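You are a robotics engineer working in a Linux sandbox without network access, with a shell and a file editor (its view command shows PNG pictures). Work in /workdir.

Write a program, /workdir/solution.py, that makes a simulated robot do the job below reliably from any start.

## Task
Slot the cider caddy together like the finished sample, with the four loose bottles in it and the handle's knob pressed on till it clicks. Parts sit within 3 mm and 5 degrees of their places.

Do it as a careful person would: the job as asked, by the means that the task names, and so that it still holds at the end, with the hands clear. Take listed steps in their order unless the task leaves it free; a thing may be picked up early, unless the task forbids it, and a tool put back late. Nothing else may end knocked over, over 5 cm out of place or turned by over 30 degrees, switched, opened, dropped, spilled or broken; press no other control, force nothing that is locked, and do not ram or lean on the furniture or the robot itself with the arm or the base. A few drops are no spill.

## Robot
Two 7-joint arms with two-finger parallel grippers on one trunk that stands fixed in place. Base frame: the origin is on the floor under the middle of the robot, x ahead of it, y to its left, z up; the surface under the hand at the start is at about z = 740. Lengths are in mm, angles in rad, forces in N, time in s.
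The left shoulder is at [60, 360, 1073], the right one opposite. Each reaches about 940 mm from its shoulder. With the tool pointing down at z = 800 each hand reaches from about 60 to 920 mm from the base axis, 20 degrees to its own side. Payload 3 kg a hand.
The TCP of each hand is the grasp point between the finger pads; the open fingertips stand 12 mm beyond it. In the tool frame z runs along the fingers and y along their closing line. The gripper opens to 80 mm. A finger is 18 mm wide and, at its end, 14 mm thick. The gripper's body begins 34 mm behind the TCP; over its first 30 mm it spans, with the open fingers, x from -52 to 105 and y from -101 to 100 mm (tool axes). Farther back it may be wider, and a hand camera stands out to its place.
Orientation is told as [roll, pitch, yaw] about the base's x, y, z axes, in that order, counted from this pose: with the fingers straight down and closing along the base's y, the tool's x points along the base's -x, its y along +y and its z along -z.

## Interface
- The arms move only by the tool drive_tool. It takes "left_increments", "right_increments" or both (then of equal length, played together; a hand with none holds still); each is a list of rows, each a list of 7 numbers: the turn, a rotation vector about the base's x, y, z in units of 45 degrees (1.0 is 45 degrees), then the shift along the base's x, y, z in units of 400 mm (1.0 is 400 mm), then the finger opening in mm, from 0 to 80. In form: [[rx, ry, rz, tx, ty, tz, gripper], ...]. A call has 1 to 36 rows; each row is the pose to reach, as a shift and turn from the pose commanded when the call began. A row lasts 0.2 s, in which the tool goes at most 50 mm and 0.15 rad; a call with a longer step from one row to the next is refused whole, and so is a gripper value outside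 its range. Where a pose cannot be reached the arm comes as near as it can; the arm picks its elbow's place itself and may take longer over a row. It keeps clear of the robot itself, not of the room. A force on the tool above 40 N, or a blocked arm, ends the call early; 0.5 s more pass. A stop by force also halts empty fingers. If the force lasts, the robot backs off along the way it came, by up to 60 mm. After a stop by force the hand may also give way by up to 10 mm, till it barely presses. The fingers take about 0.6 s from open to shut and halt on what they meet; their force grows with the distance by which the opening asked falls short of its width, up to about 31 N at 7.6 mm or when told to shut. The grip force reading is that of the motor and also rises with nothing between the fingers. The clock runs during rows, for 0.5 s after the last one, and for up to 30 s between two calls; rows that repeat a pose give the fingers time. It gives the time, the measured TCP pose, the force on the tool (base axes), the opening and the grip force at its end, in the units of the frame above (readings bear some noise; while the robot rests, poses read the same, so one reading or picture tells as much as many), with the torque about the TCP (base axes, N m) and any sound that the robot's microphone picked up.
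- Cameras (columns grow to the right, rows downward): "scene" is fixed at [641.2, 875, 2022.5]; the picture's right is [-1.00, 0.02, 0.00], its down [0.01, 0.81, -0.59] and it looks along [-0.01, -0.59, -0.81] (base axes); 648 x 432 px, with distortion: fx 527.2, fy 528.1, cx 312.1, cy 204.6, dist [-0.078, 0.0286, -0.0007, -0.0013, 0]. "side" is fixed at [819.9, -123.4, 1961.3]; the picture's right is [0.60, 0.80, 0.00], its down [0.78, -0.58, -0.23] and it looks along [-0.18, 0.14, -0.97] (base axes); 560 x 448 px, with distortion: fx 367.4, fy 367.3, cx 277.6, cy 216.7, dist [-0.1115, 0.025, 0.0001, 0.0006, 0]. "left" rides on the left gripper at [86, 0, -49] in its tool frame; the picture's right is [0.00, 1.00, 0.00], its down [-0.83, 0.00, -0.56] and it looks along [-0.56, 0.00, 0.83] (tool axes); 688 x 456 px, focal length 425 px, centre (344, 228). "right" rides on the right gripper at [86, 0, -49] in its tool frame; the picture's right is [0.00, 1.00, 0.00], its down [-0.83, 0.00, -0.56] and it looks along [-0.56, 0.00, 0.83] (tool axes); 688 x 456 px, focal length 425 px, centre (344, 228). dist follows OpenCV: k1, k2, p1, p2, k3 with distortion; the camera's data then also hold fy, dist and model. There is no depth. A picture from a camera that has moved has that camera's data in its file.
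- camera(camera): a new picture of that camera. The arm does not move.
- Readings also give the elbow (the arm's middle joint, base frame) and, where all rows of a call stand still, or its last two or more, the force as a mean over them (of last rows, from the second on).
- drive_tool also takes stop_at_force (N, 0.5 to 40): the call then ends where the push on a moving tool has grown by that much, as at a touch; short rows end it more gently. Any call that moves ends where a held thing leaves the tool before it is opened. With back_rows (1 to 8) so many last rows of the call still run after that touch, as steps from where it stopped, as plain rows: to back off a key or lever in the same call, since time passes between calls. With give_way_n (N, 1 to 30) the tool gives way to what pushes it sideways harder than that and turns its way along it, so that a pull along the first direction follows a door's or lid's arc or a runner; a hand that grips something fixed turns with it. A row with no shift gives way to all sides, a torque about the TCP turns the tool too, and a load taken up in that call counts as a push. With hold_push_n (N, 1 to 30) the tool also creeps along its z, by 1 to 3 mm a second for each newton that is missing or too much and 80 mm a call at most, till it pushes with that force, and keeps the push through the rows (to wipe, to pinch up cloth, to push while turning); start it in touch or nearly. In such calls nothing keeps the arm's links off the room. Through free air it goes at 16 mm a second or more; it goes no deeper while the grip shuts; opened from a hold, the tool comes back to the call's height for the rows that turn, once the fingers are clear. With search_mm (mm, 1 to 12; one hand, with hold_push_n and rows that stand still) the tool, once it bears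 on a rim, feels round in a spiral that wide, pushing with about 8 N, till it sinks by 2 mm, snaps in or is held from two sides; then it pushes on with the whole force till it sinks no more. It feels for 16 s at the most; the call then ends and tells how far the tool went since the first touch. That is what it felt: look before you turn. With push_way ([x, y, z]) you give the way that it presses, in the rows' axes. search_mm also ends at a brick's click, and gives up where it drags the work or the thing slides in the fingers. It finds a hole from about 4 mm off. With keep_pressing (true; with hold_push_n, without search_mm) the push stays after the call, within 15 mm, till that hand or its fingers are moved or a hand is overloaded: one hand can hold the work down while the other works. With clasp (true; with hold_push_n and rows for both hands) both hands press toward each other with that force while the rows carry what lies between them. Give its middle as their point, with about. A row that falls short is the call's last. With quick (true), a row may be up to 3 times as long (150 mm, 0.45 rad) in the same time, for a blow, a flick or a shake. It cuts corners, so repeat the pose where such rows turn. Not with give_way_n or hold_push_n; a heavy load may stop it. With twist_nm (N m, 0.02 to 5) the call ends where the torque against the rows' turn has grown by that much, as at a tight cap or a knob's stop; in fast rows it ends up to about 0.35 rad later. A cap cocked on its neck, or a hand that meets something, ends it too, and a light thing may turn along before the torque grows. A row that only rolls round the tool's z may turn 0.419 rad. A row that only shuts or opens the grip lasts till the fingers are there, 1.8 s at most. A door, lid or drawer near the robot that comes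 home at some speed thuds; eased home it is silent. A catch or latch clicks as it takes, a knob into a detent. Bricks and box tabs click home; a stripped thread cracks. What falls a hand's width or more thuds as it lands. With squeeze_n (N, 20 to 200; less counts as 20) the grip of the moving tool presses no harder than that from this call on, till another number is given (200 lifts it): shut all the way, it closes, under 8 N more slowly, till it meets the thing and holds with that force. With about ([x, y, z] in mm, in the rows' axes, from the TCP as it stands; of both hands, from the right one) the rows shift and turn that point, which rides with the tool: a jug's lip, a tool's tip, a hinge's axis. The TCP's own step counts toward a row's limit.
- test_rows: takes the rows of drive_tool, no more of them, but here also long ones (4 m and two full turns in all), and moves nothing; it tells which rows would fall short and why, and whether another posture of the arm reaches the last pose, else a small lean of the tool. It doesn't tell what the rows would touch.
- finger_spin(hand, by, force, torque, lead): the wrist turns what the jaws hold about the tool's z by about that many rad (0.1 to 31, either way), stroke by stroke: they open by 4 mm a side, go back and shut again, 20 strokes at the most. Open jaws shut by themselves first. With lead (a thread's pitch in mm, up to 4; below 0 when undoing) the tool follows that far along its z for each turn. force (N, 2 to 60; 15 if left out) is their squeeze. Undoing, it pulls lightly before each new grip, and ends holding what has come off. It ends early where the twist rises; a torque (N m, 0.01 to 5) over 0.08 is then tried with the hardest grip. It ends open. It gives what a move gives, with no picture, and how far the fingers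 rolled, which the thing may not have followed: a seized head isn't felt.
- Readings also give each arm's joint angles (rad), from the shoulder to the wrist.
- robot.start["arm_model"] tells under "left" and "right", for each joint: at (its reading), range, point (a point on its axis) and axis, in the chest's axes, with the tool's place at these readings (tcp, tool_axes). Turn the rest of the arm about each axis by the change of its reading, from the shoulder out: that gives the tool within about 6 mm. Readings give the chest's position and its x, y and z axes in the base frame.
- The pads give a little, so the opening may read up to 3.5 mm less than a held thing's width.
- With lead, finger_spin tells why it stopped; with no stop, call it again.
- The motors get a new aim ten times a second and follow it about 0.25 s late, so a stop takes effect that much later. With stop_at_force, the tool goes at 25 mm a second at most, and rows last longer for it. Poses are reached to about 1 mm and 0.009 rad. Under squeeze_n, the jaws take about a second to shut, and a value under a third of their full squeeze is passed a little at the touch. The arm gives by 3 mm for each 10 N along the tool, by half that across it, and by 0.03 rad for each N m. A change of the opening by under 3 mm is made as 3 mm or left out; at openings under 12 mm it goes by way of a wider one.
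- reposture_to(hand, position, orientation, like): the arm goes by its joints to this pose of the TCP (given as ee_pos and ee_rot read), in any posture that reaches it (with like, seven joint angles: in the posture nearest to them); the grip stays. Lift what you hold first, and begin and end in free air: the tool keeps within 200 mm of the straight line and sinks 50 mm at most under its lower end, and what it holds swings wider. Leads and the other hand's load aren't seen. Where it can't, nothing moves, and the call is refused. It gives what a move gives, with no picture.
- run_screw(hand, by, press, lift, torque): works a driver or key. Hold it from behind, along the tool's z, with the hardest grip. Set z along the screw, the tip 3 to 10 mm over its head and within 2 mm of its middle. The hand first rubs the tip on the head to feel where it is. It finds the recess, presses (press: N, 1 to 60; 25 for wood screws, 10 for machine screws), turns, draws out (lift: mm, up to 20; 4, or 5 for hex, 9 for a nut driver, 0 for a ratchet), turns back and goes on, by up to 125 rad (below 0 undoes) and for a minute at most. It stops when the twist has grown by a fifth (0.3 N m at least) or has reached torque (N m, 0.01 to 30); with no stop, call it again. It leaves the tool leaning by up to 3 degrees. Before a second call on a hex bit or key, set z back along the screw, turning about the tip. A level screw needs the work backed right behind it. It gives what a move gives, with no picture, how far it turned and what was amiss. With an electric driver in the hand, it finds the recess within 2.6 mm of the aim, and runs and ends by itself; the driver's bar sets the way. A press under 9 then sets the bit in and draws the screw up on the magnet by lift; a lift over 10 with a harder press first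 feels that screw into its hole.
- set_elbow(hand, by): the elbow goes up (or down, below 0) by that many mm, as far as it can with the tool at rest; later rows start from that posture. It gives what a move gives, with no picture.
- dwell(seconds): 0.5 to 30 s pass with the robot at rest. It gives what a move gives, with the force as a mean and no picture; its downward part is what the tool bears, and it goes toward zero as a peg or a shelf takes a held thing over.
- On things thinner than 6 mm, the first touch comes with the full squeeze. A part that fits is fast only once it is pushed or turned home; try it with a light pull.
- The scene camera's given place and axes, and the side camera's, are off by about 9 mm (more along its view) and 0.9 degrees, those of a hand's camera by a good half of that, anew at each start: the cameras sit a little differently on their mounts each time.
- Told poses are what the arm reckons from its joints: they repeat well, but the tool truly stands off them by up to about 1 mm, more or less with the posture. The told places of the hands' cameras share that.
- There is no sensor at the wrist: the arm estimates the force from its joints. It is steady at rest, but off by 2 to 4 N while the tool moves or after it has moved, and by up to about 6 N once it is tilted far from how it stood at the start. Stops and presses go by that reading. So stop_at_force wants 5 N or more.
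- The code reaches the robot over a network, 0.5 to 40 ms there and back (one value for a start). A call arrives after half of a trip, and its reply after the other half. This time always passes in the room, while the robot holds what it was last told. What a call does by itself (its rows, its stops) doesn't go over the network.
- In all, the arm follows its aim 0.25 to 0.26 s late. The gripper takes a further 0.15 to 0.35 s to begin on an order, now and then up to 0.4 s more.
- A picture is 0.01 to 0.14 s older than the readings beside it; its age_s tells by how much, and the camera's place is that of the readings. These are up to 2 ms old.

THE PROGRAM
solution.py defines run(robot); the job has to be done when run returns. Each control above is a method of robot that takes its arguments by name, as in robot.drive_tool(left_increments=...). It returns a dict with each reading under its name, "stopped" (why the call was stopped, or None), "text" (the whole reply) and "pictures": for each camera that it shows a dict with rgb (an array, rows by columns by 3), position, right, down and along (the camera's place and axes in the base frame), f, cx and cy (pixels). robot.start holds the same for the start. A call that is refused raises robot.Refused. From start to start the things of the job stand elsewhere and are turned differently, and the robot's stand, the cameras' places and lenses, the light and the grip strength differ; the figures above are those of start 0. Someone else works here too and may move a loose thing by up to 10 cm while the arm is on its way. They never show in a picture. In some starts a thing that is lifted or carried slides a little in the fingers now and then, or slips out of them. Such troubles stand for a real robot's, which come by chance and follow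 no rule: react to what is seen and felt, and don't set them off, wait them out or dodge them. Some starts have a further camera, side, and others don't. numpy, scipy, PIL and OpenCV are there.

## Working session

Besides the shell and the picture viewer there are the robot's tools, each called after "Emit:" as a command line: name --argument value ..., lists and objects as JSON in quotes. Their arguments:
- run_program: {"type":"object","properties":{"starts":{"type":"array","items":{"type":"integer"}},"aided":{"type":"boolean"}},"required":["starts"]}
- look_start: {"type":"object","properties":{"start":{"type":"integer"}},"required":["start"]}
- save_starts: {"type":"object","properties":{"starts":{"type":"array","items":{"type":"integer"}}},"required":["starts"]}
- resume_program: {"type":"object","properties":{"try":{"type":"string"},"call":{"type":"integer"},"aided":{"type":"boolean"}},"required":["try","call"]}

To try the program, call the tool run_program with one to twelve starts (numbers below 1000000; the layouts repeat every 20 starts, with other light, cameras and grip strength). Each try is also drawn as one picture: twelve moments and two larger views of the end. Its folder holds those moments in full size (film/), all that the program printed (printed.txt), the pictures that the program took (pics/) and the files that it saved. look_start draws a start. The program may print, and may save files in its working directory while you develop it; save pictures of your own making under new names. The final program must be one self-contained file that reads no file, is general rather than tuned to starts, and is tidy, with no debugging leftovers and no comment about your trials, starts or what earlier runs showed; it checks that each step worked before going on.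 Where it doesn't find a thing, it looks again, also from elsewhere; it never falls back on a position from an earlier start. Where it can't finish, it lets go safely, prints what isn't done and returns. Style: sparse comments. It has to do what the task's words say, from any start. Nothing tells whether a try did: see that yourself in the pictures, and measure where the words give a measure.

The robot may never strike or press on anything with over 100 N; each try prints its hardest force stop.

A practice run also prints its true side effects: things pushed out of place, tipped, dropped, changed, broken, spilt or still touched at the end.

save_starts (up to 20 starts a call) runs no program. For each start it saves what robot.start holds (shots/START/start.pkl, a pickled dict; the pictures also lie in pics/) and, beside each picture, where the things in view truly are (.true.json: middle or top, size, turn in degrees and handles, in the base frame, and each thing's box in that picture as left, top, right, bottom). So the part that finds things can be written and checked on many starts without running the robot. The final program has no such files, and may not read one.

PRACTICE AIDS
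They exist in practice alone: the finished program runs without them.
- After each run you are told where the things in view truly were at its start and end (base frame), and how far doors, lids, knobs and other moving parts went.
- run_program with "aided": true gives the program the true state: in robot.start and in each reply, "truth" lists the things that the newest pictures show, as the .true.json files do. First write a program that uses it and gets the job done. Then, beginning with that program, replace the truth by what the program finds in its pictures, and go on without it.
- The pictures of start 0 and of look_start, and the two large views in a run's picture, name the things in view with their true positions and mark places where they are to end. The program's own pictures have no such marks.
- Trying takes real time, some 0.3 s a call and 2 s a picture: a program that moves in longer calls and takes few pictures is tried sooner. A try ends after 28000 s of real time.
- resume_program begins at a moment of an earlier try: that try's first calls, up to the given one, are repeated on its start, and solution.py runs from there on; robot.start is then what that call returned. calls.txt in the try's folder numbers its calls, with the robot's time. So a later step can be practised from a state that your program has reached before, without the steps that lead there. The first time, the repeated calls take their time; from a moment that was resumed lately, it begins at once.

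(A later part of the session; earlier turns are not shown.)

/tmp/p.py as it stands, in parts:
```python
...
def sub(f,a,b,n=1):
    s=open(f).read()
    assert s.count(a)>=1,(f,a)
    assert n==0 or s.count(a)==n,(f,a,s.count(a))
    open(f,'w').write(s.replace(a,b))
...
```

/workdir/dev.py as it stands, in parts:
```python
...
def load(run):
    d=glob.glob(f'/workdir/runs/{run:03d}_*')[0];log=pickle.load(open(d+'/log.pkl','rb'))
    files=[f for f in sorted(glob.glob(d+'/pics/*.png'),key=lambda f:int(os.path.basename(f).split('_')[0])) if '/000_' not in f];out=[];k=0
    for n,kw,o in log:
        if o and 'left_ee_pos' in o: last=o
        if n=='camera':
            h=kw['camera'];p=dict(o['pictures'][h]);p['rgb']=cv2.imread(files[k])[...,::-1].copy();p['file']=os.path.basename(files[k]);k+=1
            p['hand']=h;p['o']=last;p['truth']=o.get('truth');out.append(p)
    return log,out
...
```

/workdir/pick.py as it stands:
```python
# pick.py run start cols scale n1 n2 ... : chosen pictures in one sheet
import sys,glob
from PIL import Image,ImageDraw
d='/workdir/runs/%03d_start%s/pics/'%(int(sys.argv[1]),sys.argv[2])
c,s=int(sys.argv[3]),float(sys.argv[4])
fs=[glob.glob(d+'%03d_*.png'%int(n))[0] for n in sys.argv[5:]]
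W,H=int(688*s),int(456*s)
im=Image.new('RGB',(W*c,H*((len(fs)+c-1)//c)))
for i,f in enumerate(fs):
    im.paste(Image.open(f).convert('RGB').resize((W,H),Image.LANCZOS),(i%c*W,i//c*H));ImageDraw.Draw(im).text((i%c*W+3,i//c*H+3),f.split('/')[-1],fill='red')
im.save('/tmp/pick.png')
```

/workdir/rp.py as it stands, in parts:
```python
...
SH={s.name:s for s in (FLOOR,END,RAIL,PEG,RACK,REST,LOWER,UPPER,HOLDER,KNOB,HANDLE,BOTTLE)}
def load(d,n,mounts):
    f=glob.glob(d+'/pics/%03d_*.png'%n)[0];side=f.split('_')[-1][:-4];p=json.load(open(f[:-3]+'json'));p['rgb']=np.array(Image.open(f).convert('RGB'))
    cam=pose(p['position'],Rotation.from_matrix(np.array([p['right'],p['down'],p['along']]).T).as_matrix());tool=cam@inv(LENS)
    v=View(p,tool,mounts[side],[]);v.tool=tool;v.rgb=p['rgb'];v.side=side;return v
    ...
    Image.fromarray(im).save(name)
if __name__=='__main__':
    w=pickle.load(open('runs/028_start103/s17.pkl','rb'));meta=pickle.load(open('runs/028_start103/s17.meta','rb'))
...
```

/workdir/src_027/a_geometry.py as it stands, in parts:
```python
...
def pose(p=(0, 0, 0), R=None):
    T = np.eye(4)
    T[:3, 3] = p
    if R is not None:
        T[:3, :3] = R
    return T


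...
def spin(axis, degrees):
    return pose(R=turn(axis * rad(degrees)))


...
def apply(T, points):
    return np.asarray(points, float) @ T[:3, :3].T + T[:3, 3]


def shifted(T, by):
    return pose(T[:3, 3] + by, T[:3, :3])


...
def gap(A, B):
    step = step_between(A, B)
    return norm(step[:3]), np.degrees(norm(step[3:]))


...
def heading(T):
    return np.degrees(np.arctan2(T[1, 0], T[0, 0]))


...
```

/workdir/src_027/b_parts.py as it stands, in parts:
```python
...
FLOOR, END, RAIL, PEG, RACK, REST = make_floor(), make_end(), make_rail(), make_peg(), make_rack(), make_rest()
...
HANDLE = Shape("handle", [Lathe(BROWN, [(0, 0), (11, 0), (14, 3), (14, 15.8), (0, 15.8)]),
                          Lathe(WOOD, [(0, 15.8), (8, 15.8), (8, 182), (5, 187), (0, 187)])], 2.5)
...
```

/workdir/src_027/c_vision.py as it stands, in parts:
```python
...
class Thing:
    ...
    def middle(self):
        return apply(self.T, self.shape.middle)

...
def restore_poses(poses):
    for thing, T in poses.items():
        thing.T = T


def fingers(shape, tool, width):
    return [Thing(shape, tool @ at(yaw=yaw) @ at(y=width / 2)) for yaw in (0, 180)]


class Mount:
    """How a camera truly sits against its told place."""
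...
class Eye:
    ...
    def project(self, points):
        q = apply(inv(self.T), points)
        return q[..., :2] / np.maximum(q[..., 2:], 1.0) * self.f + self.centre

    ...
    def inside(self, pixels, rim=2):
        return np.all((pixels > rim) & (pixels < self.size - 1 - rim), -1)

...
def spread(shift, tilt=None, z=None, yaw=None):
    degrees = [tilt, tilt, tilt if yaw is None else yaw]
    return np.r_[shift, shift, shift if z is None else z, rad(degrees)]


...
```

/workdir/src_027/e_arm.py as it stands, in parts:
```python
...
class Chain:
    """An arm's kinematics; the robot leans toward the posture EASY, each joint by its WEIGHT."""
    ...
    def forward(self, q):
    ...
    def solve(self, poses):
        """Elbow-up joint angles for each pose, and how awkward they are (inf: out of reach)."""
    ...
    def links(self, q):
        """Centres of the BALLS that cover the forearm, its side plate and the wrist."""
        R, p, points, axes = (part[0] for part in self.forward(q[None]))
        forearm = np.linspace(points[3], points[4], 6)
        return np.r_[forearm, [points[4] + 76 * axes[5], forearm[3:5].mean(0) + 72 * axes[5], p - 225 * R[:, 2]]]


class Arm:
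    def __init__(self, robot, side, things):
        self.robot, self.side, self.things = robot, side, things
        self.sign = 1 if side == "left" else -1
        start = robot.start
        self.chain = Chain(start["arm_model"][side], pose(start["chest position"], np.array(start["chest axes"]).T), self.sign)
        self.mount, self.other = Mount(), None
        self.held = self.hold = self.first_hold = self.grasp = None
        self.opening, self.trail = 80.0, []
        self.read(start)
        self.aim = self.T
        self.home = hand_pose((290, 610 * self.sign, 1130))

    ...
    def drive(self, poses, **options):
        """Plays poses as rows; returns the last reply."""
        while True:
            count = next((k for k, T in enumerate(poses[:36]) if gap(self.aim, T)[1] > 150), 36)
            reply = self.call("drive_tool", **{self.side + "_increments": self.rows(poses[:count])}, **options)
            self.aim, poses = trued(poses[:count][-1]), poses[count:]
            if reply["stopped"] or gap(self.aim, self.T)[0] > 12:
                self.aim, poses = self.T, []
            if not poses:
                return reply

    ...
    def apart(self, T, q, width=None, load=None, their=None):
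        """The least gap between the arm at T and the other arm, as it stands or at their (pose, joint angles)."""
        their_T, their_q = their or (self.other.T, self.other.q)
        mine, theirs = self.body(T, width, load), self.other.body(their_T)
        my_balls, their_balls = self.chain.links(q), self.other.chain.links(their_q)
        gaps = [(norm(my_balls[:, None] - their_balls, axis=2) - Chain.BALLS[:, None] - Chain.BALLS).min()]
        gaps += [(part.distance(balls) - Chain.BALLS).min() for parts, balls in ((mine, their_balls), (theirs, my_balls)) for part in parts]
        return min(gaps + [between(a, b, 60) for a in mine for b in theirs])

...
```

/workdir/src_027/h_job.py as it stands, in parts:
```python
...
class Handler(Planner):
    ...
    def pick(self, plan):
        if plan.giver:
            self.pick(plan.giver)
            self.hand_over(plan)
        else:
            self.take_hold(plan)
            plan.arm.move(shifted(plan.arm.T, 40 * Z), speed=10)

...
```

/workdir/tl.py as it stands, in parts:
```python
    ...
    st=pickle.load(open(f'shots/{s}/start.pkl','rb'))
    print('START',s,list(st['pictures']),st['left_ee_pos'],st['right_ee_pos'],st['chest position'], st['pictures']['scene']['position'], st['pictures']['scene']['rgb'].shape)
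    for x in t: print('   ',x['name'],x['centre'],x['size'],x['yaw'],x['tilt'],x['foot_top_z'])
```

```bash
cd /workdir && grep -l "other arm" runs/*/notes.txt | tr '\n' ' '; echo; cat > gp.py <<'EOF'
from rp import *
import os
def chains(start):
    return {s:Chain(start['arm_model'][s],pose(start['chest position'],np.array(start['chest axes']).T),1 if s=='left' else -1) for s in('left','right')}
def gapq(ch,ql,qr):
    a,b=ch['left'].links(np.array(ql)),ch['right'].links(np.array(qr))
    return (norm(a[:,None]-b,axis=2)-Chain.BALLS[:,None]-Chain.BALLS).min()
def tool(o,s): return pose(o[s+'_ee_pos'],Rotation.from_euler('xyz',o[s+'_ee_rot']).as_matrix()@DOWN)
if __name__=='__main__':
  for f in sorted(glob.glob('runs/02[0-8]_start*/log.pkl')):
    log=pickle.load(open(f,'rb'))
    if 'arm_model' not in log[0][2] or len(log)<500: continue
    ch=chains(log[0][2])
    if '028' in f:
        ql,qr=[-2.386,-0.497,2.754,1.808,0.244,0.883,-1.595],[0.956,0.391,-0.522,2.005,0.257,0.813,-1.0]
        print('blocked case: gap',gapq(ch,ql,qr))
    rows=[(gapq(ch,o['left_joint angles'],o['right_joint angles']),i,o) for i,(n,k,o) in enumerate(log) if o and n=='drive_tool' and norm(np.subtract(o['left_ee_pos'],o['right_ee_pos']))<215]
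    if not rows: continue
    g,i,o=min(rows,key=lambda r:r[0]);L,R=tool(o,'left'),tool(o,'right')
    gm=gapq(ch,ch['left'].solve([L])[0][0],ch['right'].solve([R])[0][0]);d=(L-R)[:3,3]
    print(f[5:-8],'gap %.0f model %.0f'%(g,gm),'call',i,'mid',np.round((L+R)[:2,3]/2),'dir %.0f dist %.0f'%(np.degrees(np.arctan2(d[1],d[0])),norm(d)),'q1',o['left_joint angles'][0],o['right_joint angles'][0],'elb',o['left_elbow'][1],o['right_elbow'][1],'MEET' if any('other arm' in o['text'] for n,k,o in log if o and n=='drive_tool') else '')
EOF
python3 gp.py
```

```text
runs/021_start4/notes.txt runs/022_start5/notes.txt 
021_start0 gap 62 model 68 call 699 mid [614. -15.] dir 90 dist 178 q1 0.424 0.559 elb 274.2 -269.1 
021_start17 gap 82 model 142 call 164 mid [557.   3.] dir 88 dist 173 q1 -0.014 0.538 elb 321.9 -289.8 
021_start2 gap 15 model 166 call 314 mid [508. 325.] dir 100 dist 207 q1 1.07 0.529 elb 206.9 -205.0 
021_start4 gap 66 model 67 call 672 mid [567.  57.] dir 67 dist 178 q1 2.482 1.033 elb 433.0 -234.1 MEET
021_start7 gap 68 model 68 call 1114 mid [565. -52.] dir 90 dist 179 q1 0.689 -0.195 elb 253.0 -342.0 
022_start10 gap 48 model 68 call 883 mid [591. -37.] dir 82 dist 178 q1 -0.08 1.335 elb 327.1 -206.0 
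022_start11 gap 64 model 63 call 886 mid [591.  79.] dir 82 dist 178 q1 1.119 0.04 elb 229.0 -305.2 
022_start5 gap -10 model -9 call 145 mid [646. -35.] dir -52 dist 197 q1 0.574 0.78 elb 199.0 -210.2 MEET
022_start8 gap 68 model 68 call 770 mid [694.  82.] dir 82 dist 180 q1 0.143 0.117 elb 314.0 -288.1 
022_start9 gap 32 model 36 call 747 mid [581.  95.] dir 131 dist 178 q1 0.391 0.126 elb 316.9 -283.0 
023_start21 gap 68 model 68 call 687 mid [598. 121.] dir 81 dist 178 q1 0.265 0.024 elb 317.1 -300.0 
023_start23 gap 66 model 67 call 621 mid [622.  -7.] dir 74 dist 179 q1 0.215 0.915 elb 293.0 -236.9 
023_start32 gap 66 model 66 call 636 mid [624.   7.] dir 74 dist 178 q1 0.309 0.115 elb 285.0 -307.9 
023_start34 gap 65 model 66 call 644 mid [590.  33.] dir 89 dist 179 q1 1.204 -0.264 elb 213.0 -354.0 
023_start35 gap 31 model 47 call 760 mid [701. -56.] dir 107 dist 178 q1 0.74 0.14 elb 209.0 -307.0 
023_start36 gap 10 model 60 call 621 mid [655. -14.] dir 106 dist 178 q1 0.258 0.817 elb 287.8 -214.7 
025_start27 gap 67 model 66 call 717 mid [558. -46.] dir 91 dist 179 q1 1.26 -0.37 elb 203.9 -357.1 
025_start37 gap 155 model 162 call 643 mid [569.  51.] dir 78 dist 201 q1 0.379 0.4 elb 330.1 -298.0 
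025_start38 gap 66 model 67 call 930 mid [594.  61.] dir 82 dist 179 q1 0.745 0.272 elb 266.0 -283.1 
025_start39 gap 66 model 67 call 754 mid [590. 162.] dir 82 dist 179 q1 0.787 0.091 elb 287.1 -283.0 
blocked case: gap 63.14711143579282
028_start103 gap 67 model 67 call 634 mid [623.  -8.] dir 74 dist 179 q1 0.244 0.244 elb 288.8 -298.0 
```

```bash
cd /workdir && cat > gp2.py <<'EOF'
from gp import *
log=pickle.load(open('runs/028_start103/log.pkl','rb'));ch=chains(log[0][2])
ql,qr=[-2.386,-0.497,2.754,1.808,0.244,0.883,-1.595],[0.956,0.391,-0.522,2.005,0.257,0.813,-1.0]
for s,q in (('left',ql),('right',qr)):
    R,p,pts,ax=(x[0] for x in ch[s].forward(np.array([q])))
    print(s,p,'\npoints\n',pts,'\naxis6',ax[5],'\nballs\n',ch[s].links(np.array(q))[5:])
o=log[634][2]
for s in('left','right'):
    q=o[s+'_joint angles'];print(s,q,'\n',ch[s].links(np.array(q))[5:])
for r,pat in(('021_start4',0),('022_start5',0)):
    log=pickle.load(open('runs/%s/log.pkl'%r,'rb'));ch=chains(log[0][2])
    for i,(n,k,o) in enumerate(log):
        if o and n=='drive_tool' and 'other arm' in o['text']:
            print(r,i,o['left_ee_pos'],o['right_ee_pos'],o['left_joint angles'],o['right_joint angles'],'gap %.0f'%gapq(ch,o['left_joint angles'],o['right_joint angles']),[l for l in o['text'].split('\n') if 'other arm' in l])
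EOF
python3 gp2.py
```

```text
left [655.44 102.33 925.14] 
points
 [[  60.    360.1  1073.  ]
 [  60.    360.1  1073.  ]
 [ 169.69  256.83 1350.79]
 [ 239.92  233.53 1314.34]
 [ 570.76  125.77 1132.2 ]
 [ 570.76  125.77 1132.2 ]
 [ 655.66  102.97 1025.14]] 
axis6 [ 0.25  0.97 -0.01] 
balls
 [[ 570.76  125.77 1132.2 ]
 [ 589.88  199.32 1131.72]
 [ 489.63  227.78 1186.38]
 [ 656.    103.66 1150.14]]
right [599.67 -93.93 923.98] 
points
 [[  60.   -359.9  1073.  ]
 [  60.   -359.9  1073.  ]
 [ 129.46 -261.48 1365.12]
 [ 201.21 -231.2  1337.88]
 [ 515.23 -117.62 1131.12]
 [ 515.23 -117.62 1131.12]
 [ 599.6   -93.29 1023.98]] 
axis6 [-0.28  0.96 -0.01] 
balls
 [[ 515.23 -117.62 1131.12]
 [ 493.65  -44.75 1130.66]
 [ 400.58  -82.66 1192.72]
 [ 599.68  -92.54 1148.97]]
left [0.244, 0.483, 0.225, 1.801, -0.134, 0.869, -1.328] 
 [[ 571.59  123.52 1131.26]
 [ 610.04  189.07 1131.17]
 [ 516.66  235.44 1186.43]
 [ 647.47   78.98 1149.61]]
right [0.244, 0.346, 0.225, 2.016, -0.113, 0.792, -0.752] 
 [[ 522.46 -137.94 1131.08]
 [ 483.67  -72.58 1130.74]
 [ 398.87 -123.99 1194.33]
 [ 598.19  -92.95 1148.97]]
021_start4 349 [348.5, -186.7, 941.1] [290.0, -609.8, 1129.6] [1.607, 0.497, -0.304, 1.915, -1.066, 1.154, -0.848] [0.098, -0.958, -0.695, 2.522, -0.555, 1.466, -0.283] gap 224 ['left hand out of reach, approached as far as the arm can: row 31 (row 31: the arm would meet the other arm; short by 4.0 mm and 0.017 rad)']
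021_start4 350 [348.6, -186.5, 941.3] [290.4, -609.8, 1129.5] [1.607, 0.496, -0.304, 1.915, -1.066, 1.154, -0.848] [0.098, -0.958, -0.695, 2.522, -0.555, 1.466, -0.283] gap 224 ['left hand out of reach, approached as far as the arm can: row 1 (row 1: the arm would meet the other arm; short by 5.0 mm and 0.0 rad)']
021_start4 351 [348.6, -186.5, 941.4] [290.4, -609.8, 1129.5] [1.607, 0.496, -0.304, 1.915, -1.066, 1.154, -0.848] [0.098, -0.958, -0.695, 2.522, -0.555, 1.466, -0.283] gap 224 ['left hand out of reach, approached as far as the arm can: row 1 (row 1: the arm would meet the other arm; short by 4.0 mm and 0.0 rad)']
022_start5 145 [692.2, -93.8, 1046.2] [600.7, 22.9, 916.0] [0.574, 0.799, 0.093, 0.955, -0.084, 1.323, -2.831] [0.78, 0.524, -0.185, 1.752, 0.115, 0.876, -0.885] gap -10 ['right hand out of reach, approached as far as the arm can: row 14 (row 14: the arm would meet the other arm; short by 7.0 mm and 0.0 rad)']
```

```bash
cd /workdir && ls runs/028_start103/film runs/023_start36/film | tr '\n' ' '; python3 - <<'EOF'
from PIL import Image
import glob
fs=sorted(glob.glob('runs/028_start103/film/*'))[4:11:2]+['start0/pics/000_side.png','runs/028_start103/pics/000_side.png']
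im=Image.new('RGB',(1950,900))
for i,f in enumerate(fs):
    a=Image.open(f).convert('RGB');a.thumbnail((650,450));im.paste(a,(i%3*650,i//3*450))
im.save('/tmp/pick.png');print(fs)
EOF
```

```text
runs/023_start36/film: 00_0s.png 01_41s.png 02_68s.png 03_147s.png 04_218s.png 05_303s.png 06_384s.png 07_528s.png 08_736s.png 09_961s.png 10_1072s.png 11_1193s.png  runs/028_start103/film: 00_0s.png 01_39s.png 02_100s.png 03_125s.png 04_190s.png 05_272s.png 06_384s.png 07_543s.png 08_752s.png 09_884s.png 10_1043s.png 11_1212s.png ['runs/028_start103/film/04_190s.png', 'runs/028_start103/film/06_384s.png', 'runs/028_start103/film/08_752s.png', 'runs/028_start103/film/10_1043s.png', 'start0/pics/000_side.png', 'runs/028_start103/pics/000_side.png']
```

View /tmp/pick.png

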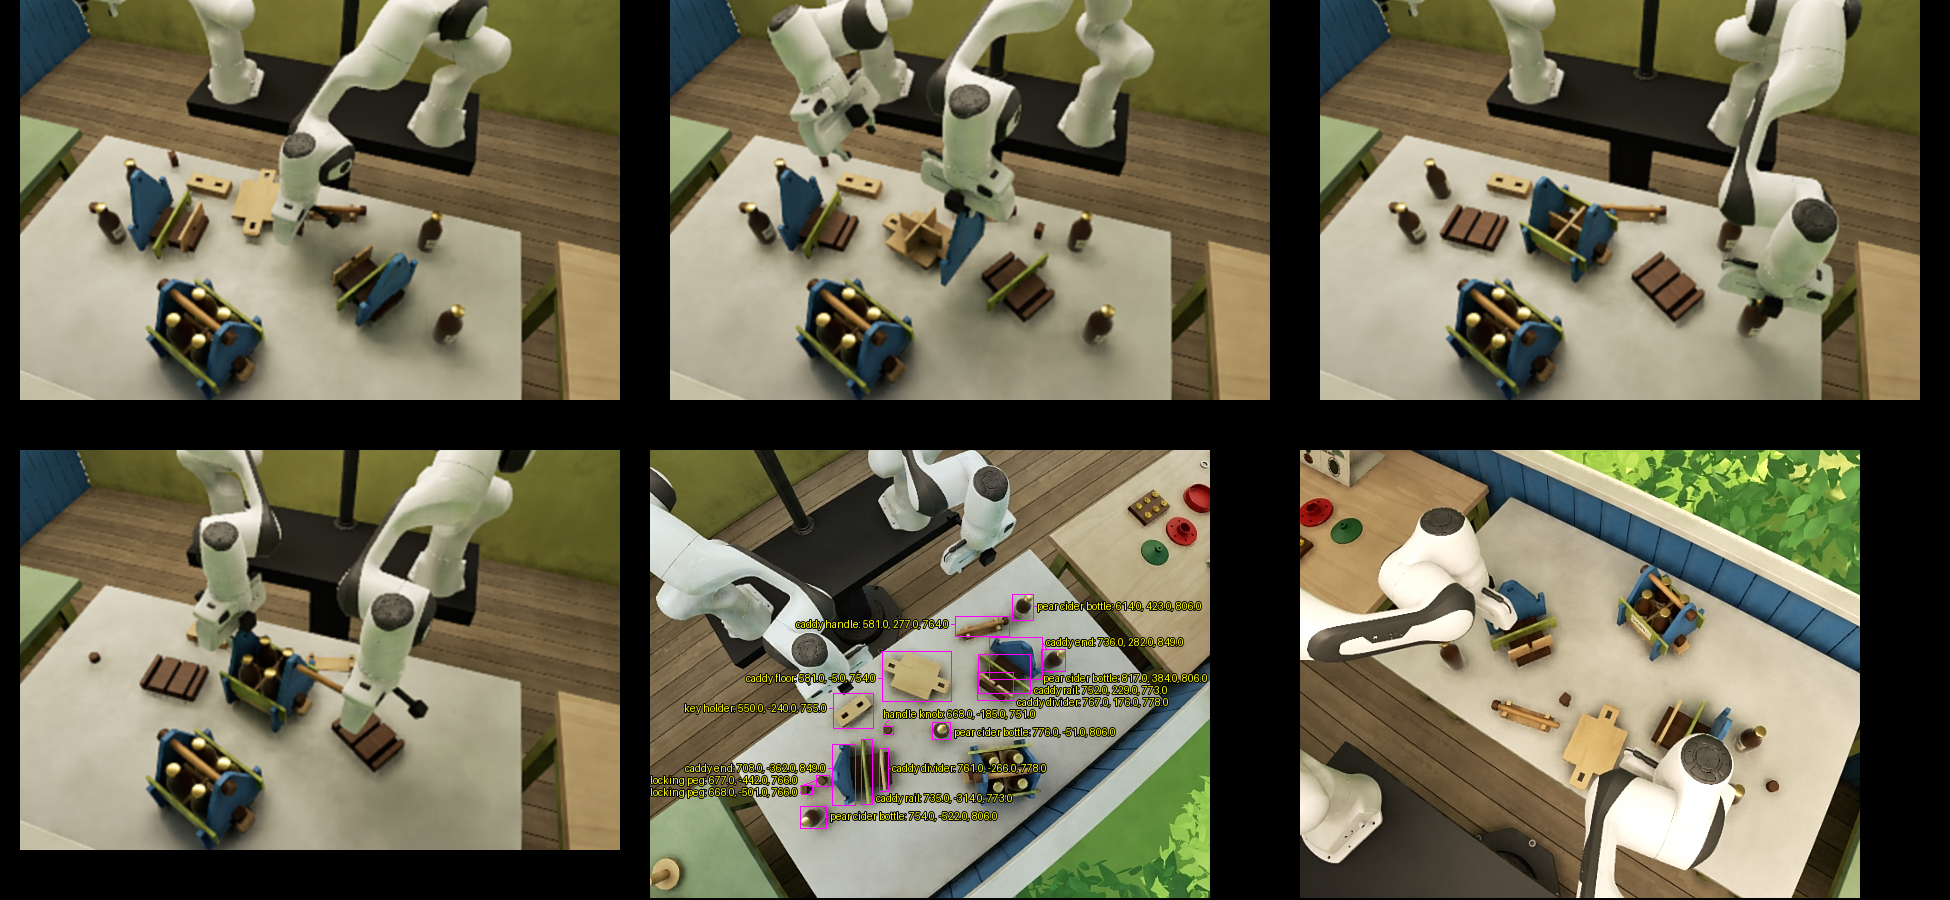

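```bash
cd /workdir && cat > q.py <<'EOF'
from p import *
sub(E_,'''        forearm = np.linspace(points[3], points[4], 6)
        return np.r_[forearm, [points[4] + 76 * axes[5], forearm[3:5].mean(0) + 72 * axes[5], p - 225 * R[:, 2]]]''','''        forearm, inward = np.linspace(points[3], points[4], 6), -self.sign * axes[5]
        return np.r_[forearm, [points[4] + 76 * inward, forearm[3:5].mean(0) + 72 * inward, p - 225 * R[:, 2]]]''')
EOF
python3 q.py && python3 gp.py && python3 gp2.py | tail -4 | cut -c1-260; sed -n 385,520p src/g_plan.py
```

```text
021_start0 gap -8 model 47 call 699 mid [614. -15.] dir 90 dist 178 q1 0.424 0.559 elb 274.2 -269.1 
021_start17 gap 60 model 119 call 164 mid [557.   3.] dir 88 dist 173 q1 -0.014 0.538 elb 321.9 -289.8 
021_start2 gap 10 model 72 call 439 mid [715. -35.] dir 77 dist 170 q1 0.721 0.684 elb 195.9 -257.0 
021_start4 gap 46 model 41 call 672 mid [567.  57.] dir 67 dist 178 q1 2.482 1.033 elb 433.0 -234.1 MEET
021_start7 gap 17 model 46 call 1114 mid [565. -52.] dir 90 dist 179 q1 0.689 -0.195 elb 253.0 -342.0 
022_start10 gap -7 model 47 call 883 mid [591. -37.] dir 82 dist 178 q1 -0.08 1.335 elb 327.1 -206.0 
022_start11 gap 4 model 45 call 886 mid [591.  79.] dir 82 dist 178 q1 1.119 0.04 elb 229.0 -305.2 
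022_start5 gap -25 model -11 call 145 mid [646. -35.] dir -52 dist 197 q1 0.574 0.78 elb 199.0 -210.2 MEET
022_start8 gap 16 model 66 call 487 mid [763.  13.] dir 78 dist 168 q1 0.318 0.901 elb 260.9 -192.0 
022_start9 gap 32 model 36 call 747 mid [581.  95.] dir 131 dist 178 q1 0.391 0.126 elb 316.9 -283.0 
023_start21 gap 32 model 44 call 687 mid [598. 121.] dir 81 dist 178 q1 0.265 0.024 elb 317.1 -300.0 
023_start23 gap -9 model 47 call 621 mid [622.  -7.] dir 74 dist 179 q1 0.215 0.915 elb 293.0 -236.9 
023_start32 gap 18 model 47 call 636 mid [624.   7.] dir 74 dist 178 q1 0.309 0.115 elb 285.0 -307.9 
023_start34 gap 8 model 47 call 644 mid [590.  33.] dir 89 dist 179 q1 1.204 -0.264 elb 213.0 -354.0 
023_start35 gap -14 model 39 call 760 mid [701. -56.] dir 107 dist 178 q1 0.74 0.14 elb 209.0 -307.0 
023_start36 gap -9 model 44 call 621 mid [655. -14.] dir 106 dist 178 q1 0.258 0.817 elb 287.8 -214.7 
025_start27 gap 2 model 45 call 717 mid [558. -46.] dir 91 dist 179 q1 1.26 -0.37 elb 203.9 -357.1 
025_start37 gap 94 model 99 call 643 mid [569.  51.] dir 78 dist 201 q1 0.379 0.4 elb 330.1 -298.0 
025_start38 gap 1 model 47 call 930 mid [594.  61.] dir 82 dist 179 q1 0.745 0.272 elb 266.0 -283.1 
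025_start39 gap 7 model 40 call 754 mid [590. 162.] dir 82 dist 179 q1 0.787 0.091 elb 287.1 -283.0 
blocked case: gap -11.002188683287741
028_start103 gap 16 model 48 call 634 mid [623.  -8.] dir 74 dist 179 q1 0.244 0.244 elb 288.8 -298.0 
021_start4 349 [348.5, -186.7, 941.1] [290.0, -609.8, 1129.6] [1.607, 0.497, -0.304, 1.915, -1.066, 1.154, -0.848] [0.098, -0.958, -0.695, 2.522, -0.555, 1.466, -0.283] gap 254 ['left hand out of reach, approached as far as the arm can: row 31 (row 31: the arm
021_start4 350 [348.6, -186.5, 941.3] [290.4, -609.8, 1129.5] [1.607, 0.496, -0.304, 1.915, -1.066, 1.154, -0.848] [0.098, -0.958, -0.695, 2.522, -0.555, 1.466, -0.283] gap 253 ['left hand out of reach, approached as far as the arm can: row 1 (row 1: the arm w
021_start4 351 [348.6, -186.5, 941.4] [290.4, -609.8, 1129.5] [1.607, 0.496, -0.304, 1.915, -1.066, 1.154, -0.848] [0.098, -0.958, -0.695, 2.522, -0.555, 1.466, -0.283] gap 253 ['left hand out of reach, approached as far as the arm can: row 1 (row 1: the arm w
022_start5 145 [692.2, -93.8, 1046.2] [600.7, 22.9, 916.0] [0.574, 0.799, 0.093, 0.955, -0.084, 1.323, -2.831] [0.78, 0.524, -0.185, 1.752, 0.115, 0.876, -0.885] gap -25 ['right hand out of reach, approached as far as the arm can: row 14 (row 14: the arm would
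            for _, arm, tool in options[:40]:
                if self.stance(arm, [shifted(tool, by * share + z * Z) for share, z in ((1, 0), (0.5, 0), (0, 0), (0, 40), (1, 40))], others, 0) < 12:
                    return arm, tool, by

    def arms_for(self, seat):
        """The handle and the knob each go in by the arm on their side, so that the other arm can back them up."""
        return {HANDLE: [self.left], KNOB: [self.right]}.get(seat.shape, self.arms)

    def plan_seat(self, seat, ignored=(), in_hand=False, leeway=0):
        """The best plan to fill a seat with one of the loose parts."""
        best, goal = Plan(), self.goal(seat)
        for thing in sorted(self.loose(seat.shape), key=lambda t: norm(t.p - goal[:3, 3]))[:1 if in_hand else None]:
            limit = min(best.cost, 9 + leeway + 3 * (seat.shape not in SMALL) + 2 * self.regrasps[thing])
            plan = self.plan(thing, goal, self.way(seat), ignored, in_hand, limit, self.arms_for(seat))
            best = plan if plan.arm else best
        return best

    def onwards(self, seat):
        """The ways to fill a seat with a part that is already in a hand, the best first."""
        goal = self.goal(seat)
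        thing = min(self.loose(seat.shape), key=lambda t: norm(t.p - goal[:3, 3]))
        plans = [self.plan(thing, goal, self.way(seat), self.small(), True, 18, [arm], [grasp])
                 for arm in self.arms_for(seat) for grasp in GRASPS[seat.shape]]
        return sorted((plan for plan in plans if plan.arm), key=lambda plan: plan.cost)

    def sweep(self, plan, in_hand=False):
        """The forearm, the hand and its load at the stations of a plan."""
        grasp = plan.grasp
        poses = [] if in_hand or plan.giver else self.coming(plan.thing.T @ plan.taken @ grasp.T)
        poses += [] if plan.goal is None else self.going(plan.goal @ plan.put @ grasp.T, plan.way)
        parts = [part for T in poses for part in plan.arm.body(T, grasp.opening, (plan.thing.shape, inv(grasp.T)))]
        balls = [Thing(ball, pose(p)) for q in plan.arm.chain.solve(poses)[0] for ball, p in zip(BALLS, plan.arm.chain.links(q))]
        parts += [ball for ball in balls if ball.lowest < TABLE + 150]
        return parts + (self.sweep(plan.giver) if plan.giver else [])

    def crowd(self, site):
        """The small things that would be in the way of work at a site, or hard to get at beside it."""
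        room = apply(site, np.concatenate([sheet(160, 135, 10), HEAD_ROOM] + [options[0] for options in LANES]))
        return [t for t in self.small() if t.distance(room).min() < 14]

    def sites(self):
        """Poses of the floor that leave room for the work, with their costs, the best first; its x points to the left."""
        fixed = [t for t in self.things if t not in self.caddy() + self.small()]
        early, late = (Ground([t for t in fixed if t in self.sample or t.shape not in gone])
                       for gone in ((LOWER, UPPER), (LOWER, UPPER, END, RAIL)))
        present = at(*self.floor.p[:2], TABLE, 90 + wrap(heading(self.floor.T) - 90, 180))
        sites = np.array([present] + [at(x, y, TABLE, yaw) for x in range(470, 721, 8) for y in range(-160, 161, 8) for yaw in range(42, 139, 8)])
        costs = []
        for part in np.array_split(sites, 40):
            def placed(points):
                return points @ part[:, :3, :3].transpose(0, 2, 1) + part[:, None, :3, 3]

            room = np.minimum(early.clearance(placed(END_ROOM)).min(1), late.clearance(placed(HEAD_ROOM)).min(1))
            edge = inset(self.outline, placed(sheet(135, 78, 0, 150))).min(1)
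            lanes = np.array([[late.clearance(placed(points)).min(1) for points in options] for options in LANES])
            costs += list(6 * ramp(room, 36, 0) ** 2 + 5 * ramp(edge, 45, 0) ** 2 + 50 * (np.minimum(room, edge) < 4)
                          + (4 * ramp(lanes, 20, 0) ** 2 + 20 * (lanes < 2) + [[0], [1]]).min(1).sum(0))
        yaws = np.array([heading(T) for T in sites])
        costs += ((yaws - 90) / 30) ** 2 + ((sites[:, 0, 3] - 570) / 110) ** 2 + (sites[:, 1, 3] / 130) ** 2
        costs[0] -= 0.8
        for k in np.argsort(costs)[:100]:
            costs[k] += 0.4 * (len(self.crowd(sites[k])) - 7)
        found = []
        for _ in range(5):
            k = np.argmin(costs)
            found.append((costs[k], sites[k]))
            costs += 30 * ramp(norm(sites[:, :2, 3] - sites[k, :2, 3], axis=1) + 2 * np.abs(yaws - yaws[k]), 50, 0)
        return found

    def riders(self, stand):
        """The parts that lie on the rest or stand in a rack, the tallest last."""
        shapes = {REST: [HANDLE], RACK: [LOWER, UPPER, RAIL, END]}.get(stand.shape, [])
        return [t for shape in shapes for t in self.loose(shape) if stand.distance(t.hull).min() < 3 and norm((t.middle - stand.middle)[:2]) < 70]

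    def slide_by(self, stand, by):
        for thing in [stand] + self.riders(stand):
            thing.T = shifted(thing.T, by)

    def slides(self):
        """Ways to make room by sliding the holder, the rest or a rack whose divider is boxed in a little outward: {stand: shift}."""
        choices = []
        for stand in self.loose(HOLDER) + self.loose(REST) + self.loose(RACK):
            load = [stand] + self.riders(stand)
            others = [t for t in self.things if t not in load + self.small()]
            ways = [turn(Z * rad(yaw)) @ Y * np.sign(stand.p[1]) for yaw in (0, 30, -30, 60, -60)]
            if stand.shape is RACK:
                divider = load[1]
                around = [t for t in others + load if t is not divider]
                boxed_in = all(self.taking(arm, grasp, divider, around)[0] > 8 for grasp in GRASPS[divider.shape] for arm in self.arms)
                ways = [stand.T[:3, 1]] * boxed_in
            free = [(stand, SLIDE * way) for way in ways if inset(self.outline, stand.hull + SLIDE * way).min() > 8
                    and all(between(Thing(t.shape, shifted(t.T, SLIDE * way)), other, 10) > 8 for t in load for other in others)]
            choices.append(free[:1] + [None] * (stand.shape is not RACK or not free))
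        return [dict(filter(None, choice)) for choice in itertools.product(*choices)]

    def rehearse(self, site):
        """Plans the whole build at a site; returns the cost of its hardest step."""
        before, costs = {t: t.T for t in self.things}, [0.0]
        if not self.stands_at(site):
            costs.append(self.plan(self.floor, site, UP, self.small(), limit=20).cost)
        self.floor.T = site
        while self.open_seats() and max(costs) < 20:
            for seat in self.open_seats():
                plan = self.plan_seat(seat, self.small(), seat.shape in SMALL)
                if plan.arm:
                    plan.thing.T, seat.thing = self.goal(seat), plan.thing
                    costs.append(plan.cost)
                    break
            else:
                costs.append(30 - len(costs) / 2)
                note("stuck at", seat.shape.name)
        for seat in self.seats:
            seat.thing = None
        restore_poses(before)
        note("rehearsal", site[:3, 3], heading(site), np.array(costs))
        return max(costs)

    def stands_at(self, site):
        return np.all(np.array(gap(nearest_twin(FLOOR, self.floor.T, site), site)) < (5, 2.5))

    def choose_site(self):
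        """Where to build, and what to slide aside for it."""
        def supposing(slides, task, *arguments):
            for stand, by in slides.items():
                self.slide_by(stand, by)
            result = task(*arguments)
            for stand, by in slides.items():
                self.slide_by(stand, -by)
            return result

        options = [(cost + 2.5 * len(slides), site, slides) for slides in self.slides() for cost, site in supposing(slides, self.sites)]
        tried = []
        for cost, site, slides in sorted(options, key=lambda option: option[0])[:8]:
            note("site cost", cost, [t.name for t in slides])
            tried.append((supposing(slides, self.rehearse, site) + 0.6 * len(tried), site, slides))
            if min(entry[0] for entry in tried) < 6.5 + 0.6 * len(tried):
```

```bash
cd /workdir && grep -n -E "FINGER|PALM|^PAD|BLIND" src/b_parts.py src/a_geometry.py | cut -c1-260; cat > rp3.py <<'EOF'
from rp import *
import re
w=pickle.load(open('runs/028_start103/s01.pkl','rb'))
mounts={}
for k,T in w[1].items(): mounts[k]=Mount();mounts[k].T=T
things=[Thing(SH[n],T) for n,T in w[0]];pair=[t for t in things if t.shape in(REST,HANDLE)];T0={t:t.T for t in pair}
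d='runs/027_start103'
for n in sorted(int(re.findall(r'(\d+)_\w+\.png',f)[0]) for f in glob.glob(d+'/pics/*.png')):
    if 70<n<700:
        v=load(d,n,mounts);restore_poses(T0)
        if not v.inside(v.project(pair[1].middle),-20): continue
        q=fit({t:FIXED for t in pair},[v],[],FAR,[(pair,pose(pair[0].middle),spread(15,.1,.5,10))])
        if q[pair[1]][0]>.5 and q[pair[1]][1]>30: print(n,v.side,'%.2f/%d'%q[pair[1]],np.round(pair[1].middle-apply(T0[pair[1]],HANDLE.middle),1),'%.1f'%gap(T0[pair[1]],pair[1].T)[1])
EOF
python3 rp3.py
```

```text
src/b_parts.py:61:# The gripper, in the tool frame. A finger's pad lies at y = 0; BLIND is the room it may hide from the hand's camera.
src/b_parts.py:62:FINGER = Shape("finger", [Prism(BLACK, [(0, 12), (14, 12), (14, -4), (24, -24), (24, -36), (9, -36), (8, -5), (0, -4)], 0, -9.5, 9.5)])
src/b_parts.py:63:BLIND = Shape("blind", [Prism(BLACK, [(-1, 13.5), (16, 13.5), (17, -4), (27, -24), (27, -40), (-1, -40)], 0, -11, 11)])
src/b_parts.py:64:PALM = Shape("palm", [
src/b_parts.py:69:PAD = 4.0
71 right 0.94/159 [ -0.2   2.  -81.1] 0.1
87 left 0.95/99 [ -0.6   0.6 -80.6] 0.1
101 right 0.80/140 [ -0.6   3.5 -81.3] 0.1
114 left 0.70/67 [ -0.7  -0.  -81. ] 0.0
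131 right 0.95/100 [ -0.1   0.5 -81.3] 0.2
139 right 0.95/100 [ -0.1   0.6 -81.2] 0.2
157 right 0.90/168 [  0.6   1.8 -80.8] 0.2
160 right 0.96/158 [  0.2   1.3 -81.5] 0.1
169 left 0.90/165 [ -0.9   0.7 -81.1] 0.0
176 right 0.92/113 [  0.4   2.1 -80.6] 0.1
180 right 0.89/135 [ -0.6   2.2 -81.2] 0.2
```

```bash
cd /workdir && python3 pick.py 27 103 3 0.9 176 189 201 202 209 210 231 235 262
```

```text
(no output)
```

View /tmp/pick.png

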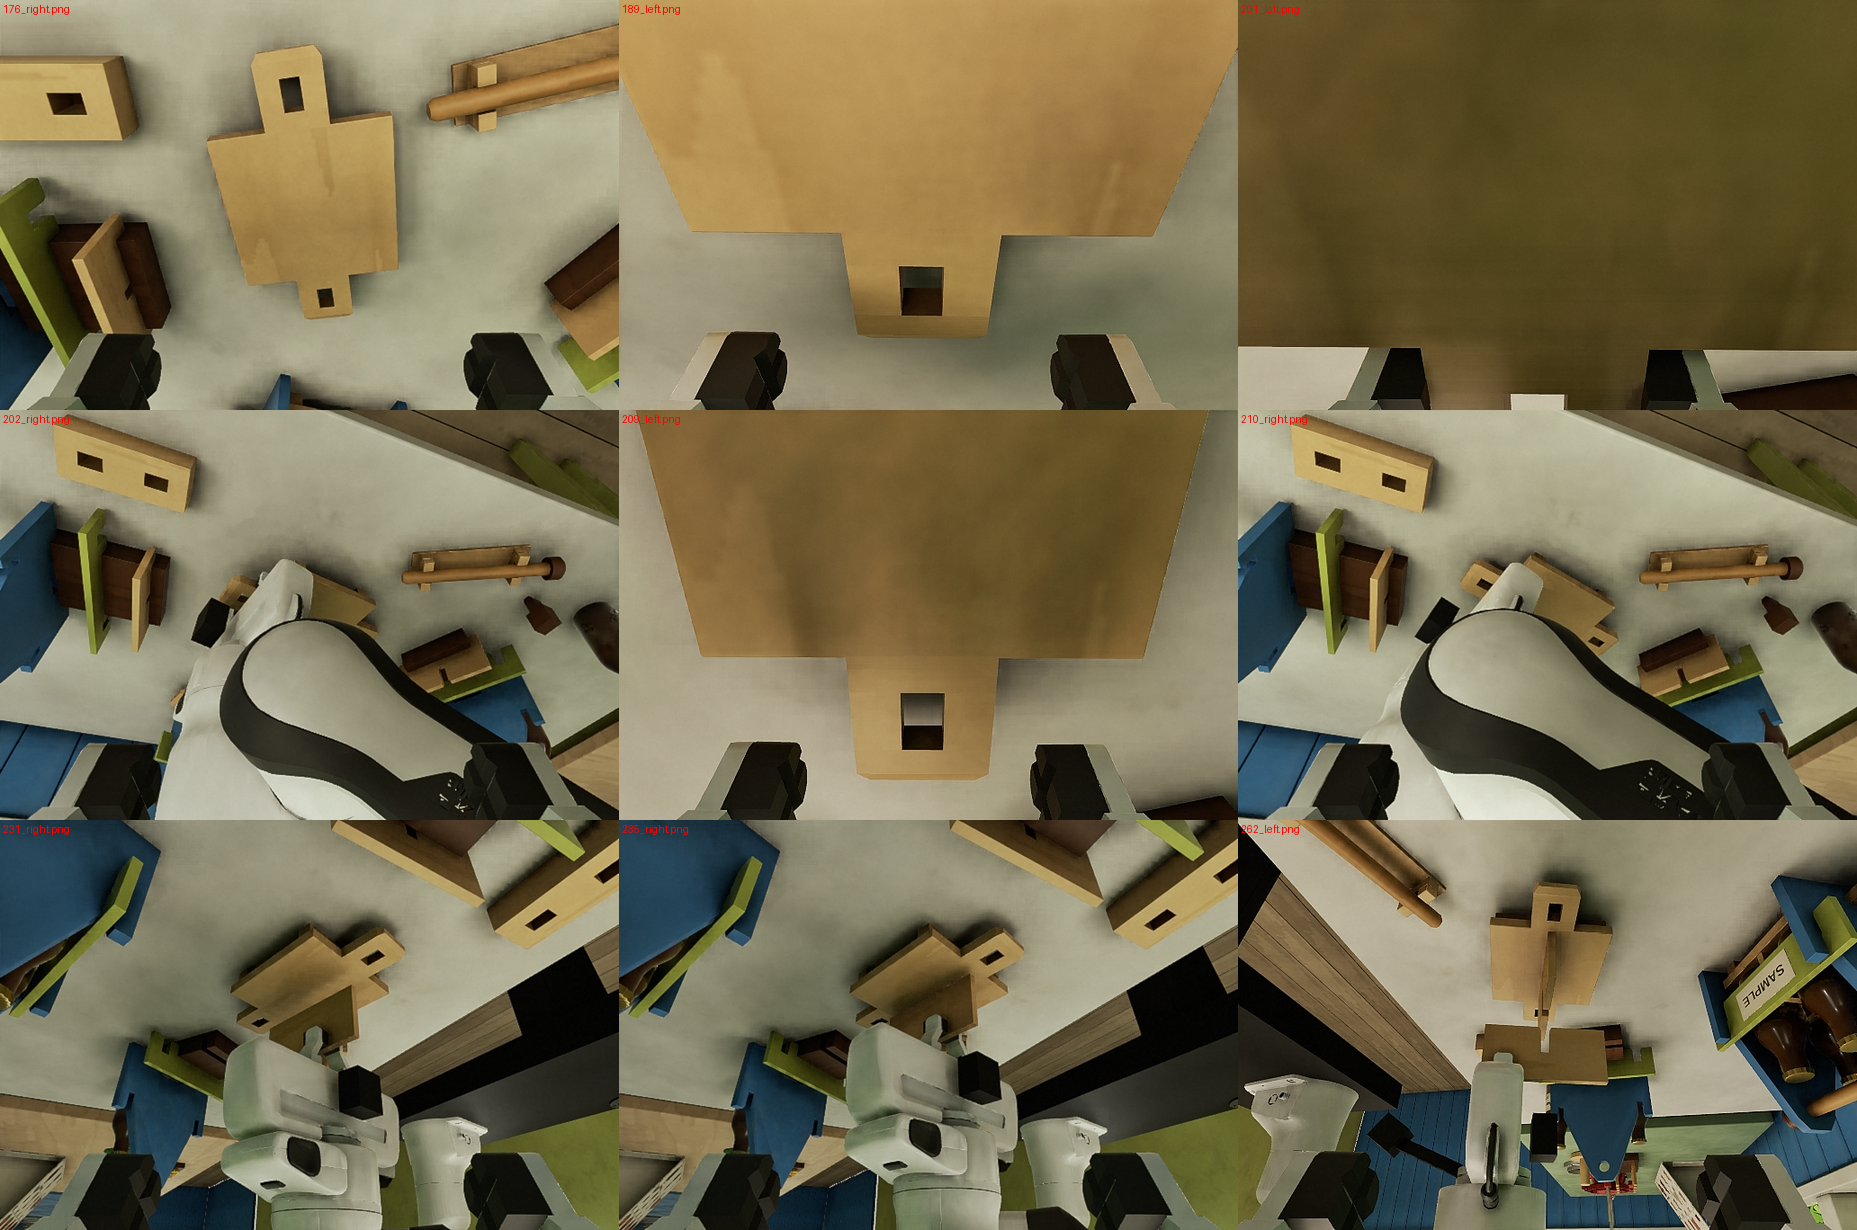

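```bash
cd /workdir && cat > rp3.py <<'EOF'
from rp import *
w=pickle.load(open('runs/028_start103/s01.pkl','rb'))
mounts={}
for k,T in w[1].items(): mounts[k]=Mount();mounts[k].T=T
things=[Thing(SH[n],T) for n,T in w[0]];pair=[t for t in things if t.shape in(REST,HANDLE)];T0={t:t.T for t in pair}
d='runs/027_start103';H=[t for t in pair if t.shape is HANDLE][0];floor=[t for t in things if t.shape is FLOOR][0]
print('before: head',H.p,'tip',apply(H.T,(0,0,187)),'floor',floor.p,heading(floor.T))
vs=[load(d,n,mounts) for n in(202,210,262)];best=None
for yaw in(0,8,15):
  for dx in(0,15,30):
    restore_poses(T0);c=at(*H.middle[:2],0)
    for t in pair: t.T=at(dx,0,0)@c@at(yaw=yaw)@inv(c)@t.T
    q=fit({t:FIXED for t in pair},vs,[],FAR,[(pair,pose(pair[0].middle),spread(15,.1,.5,10))])
    if best is None or q[H][0]>best[0][0]: best=q[H],H.T
print('after',best[0],'head',best[1][:3,3],'tip',apply(best[1],(0,0,187)))
floor.T=shifted(floor.T,[60,0,0]);q=fit({floor:spread(.3,.3)},[load(d,n,mounts) for n in(157,176,180)],[],FAR+FAR,[([floor],pose(floor.middle),spread(20,.1,.5,10))]);print('moved floor',q[floor],floor.p,heading(floor.T))
L,R=load(d,201,mounts),load(d,202,mounts);L.hands=fingers(BLIND,L.tool,44);R.hands=[Thing(PALM,L.tool)]
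print('tool',L.tool[:3,3],L.tool[:3,2],load(d,189,mounts).tool[:3,3])
for sw in(0,4,8,-4):
    floor.T=shifted(at(623,-9,740,74),25*Z);pad=L.tool@at(z=PAD);floor.T=pad@spin(Y,sw)@inv(pad)@floor.T
    q=fit({floor:FIXED},[L,R],[],FAR,[([floor],pad,TURNING)]);print(sw,q[floor],floor.p,'tilt',np.degrees(np.arccos(floor.T[2,2])),'lowest',floor.lowest)
EOF
python3 rp3.py; grep -n "FLOOR" src/g_plan.py | cut -c1-240 | head
```

```text
before: head [952.01  46.69 920.31] tip [ 888.38 -129.15  920.22] floor [514.53 -79.33 740.03] 8.320678281154944
after (np.float64(0.14655172413793102), 232) head [965.31  68.37 920.08] tip [ 903.62 -108.16  919.95]
moved floor (np.float64(0.2), 935) [587.7  -78.97 740.46] 8.160790497980594
tool [599.38 -85.8  789.64] [ 0.    0.01 -1.  ] [662.07 -40.04 805.13]
0 (np.float64(0.6651376146788991), 218) [621.19 -12.08 751.42] tilt 10.371110362921279 lowest 740.7165579358345
4 (np.float64(0.6559633027522935), 218) [621.19 -12.07 751.44] tilt 10.348792639026081 lowest 740.7358036694548
8 (np.float64(0.12376237623762376), 202) [624.55  -3.24 774.76] tilt 6.874661456867385 lowest 767.7691360493567
-4 (np.float64(0.6529680365296804), 219) [621.2  -12.08 751.4 ] tilt 10.395392308275177 lowest 740.6748658027254
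39:    FLOOR: fan([(81, 0, 21), (-81, 0, 21)], (0, 15), 44),
503:        return np.all(np.array(gap(nearest_twin(FLOOR, self.floor.T, site), site)) < (5, 2.5))
```

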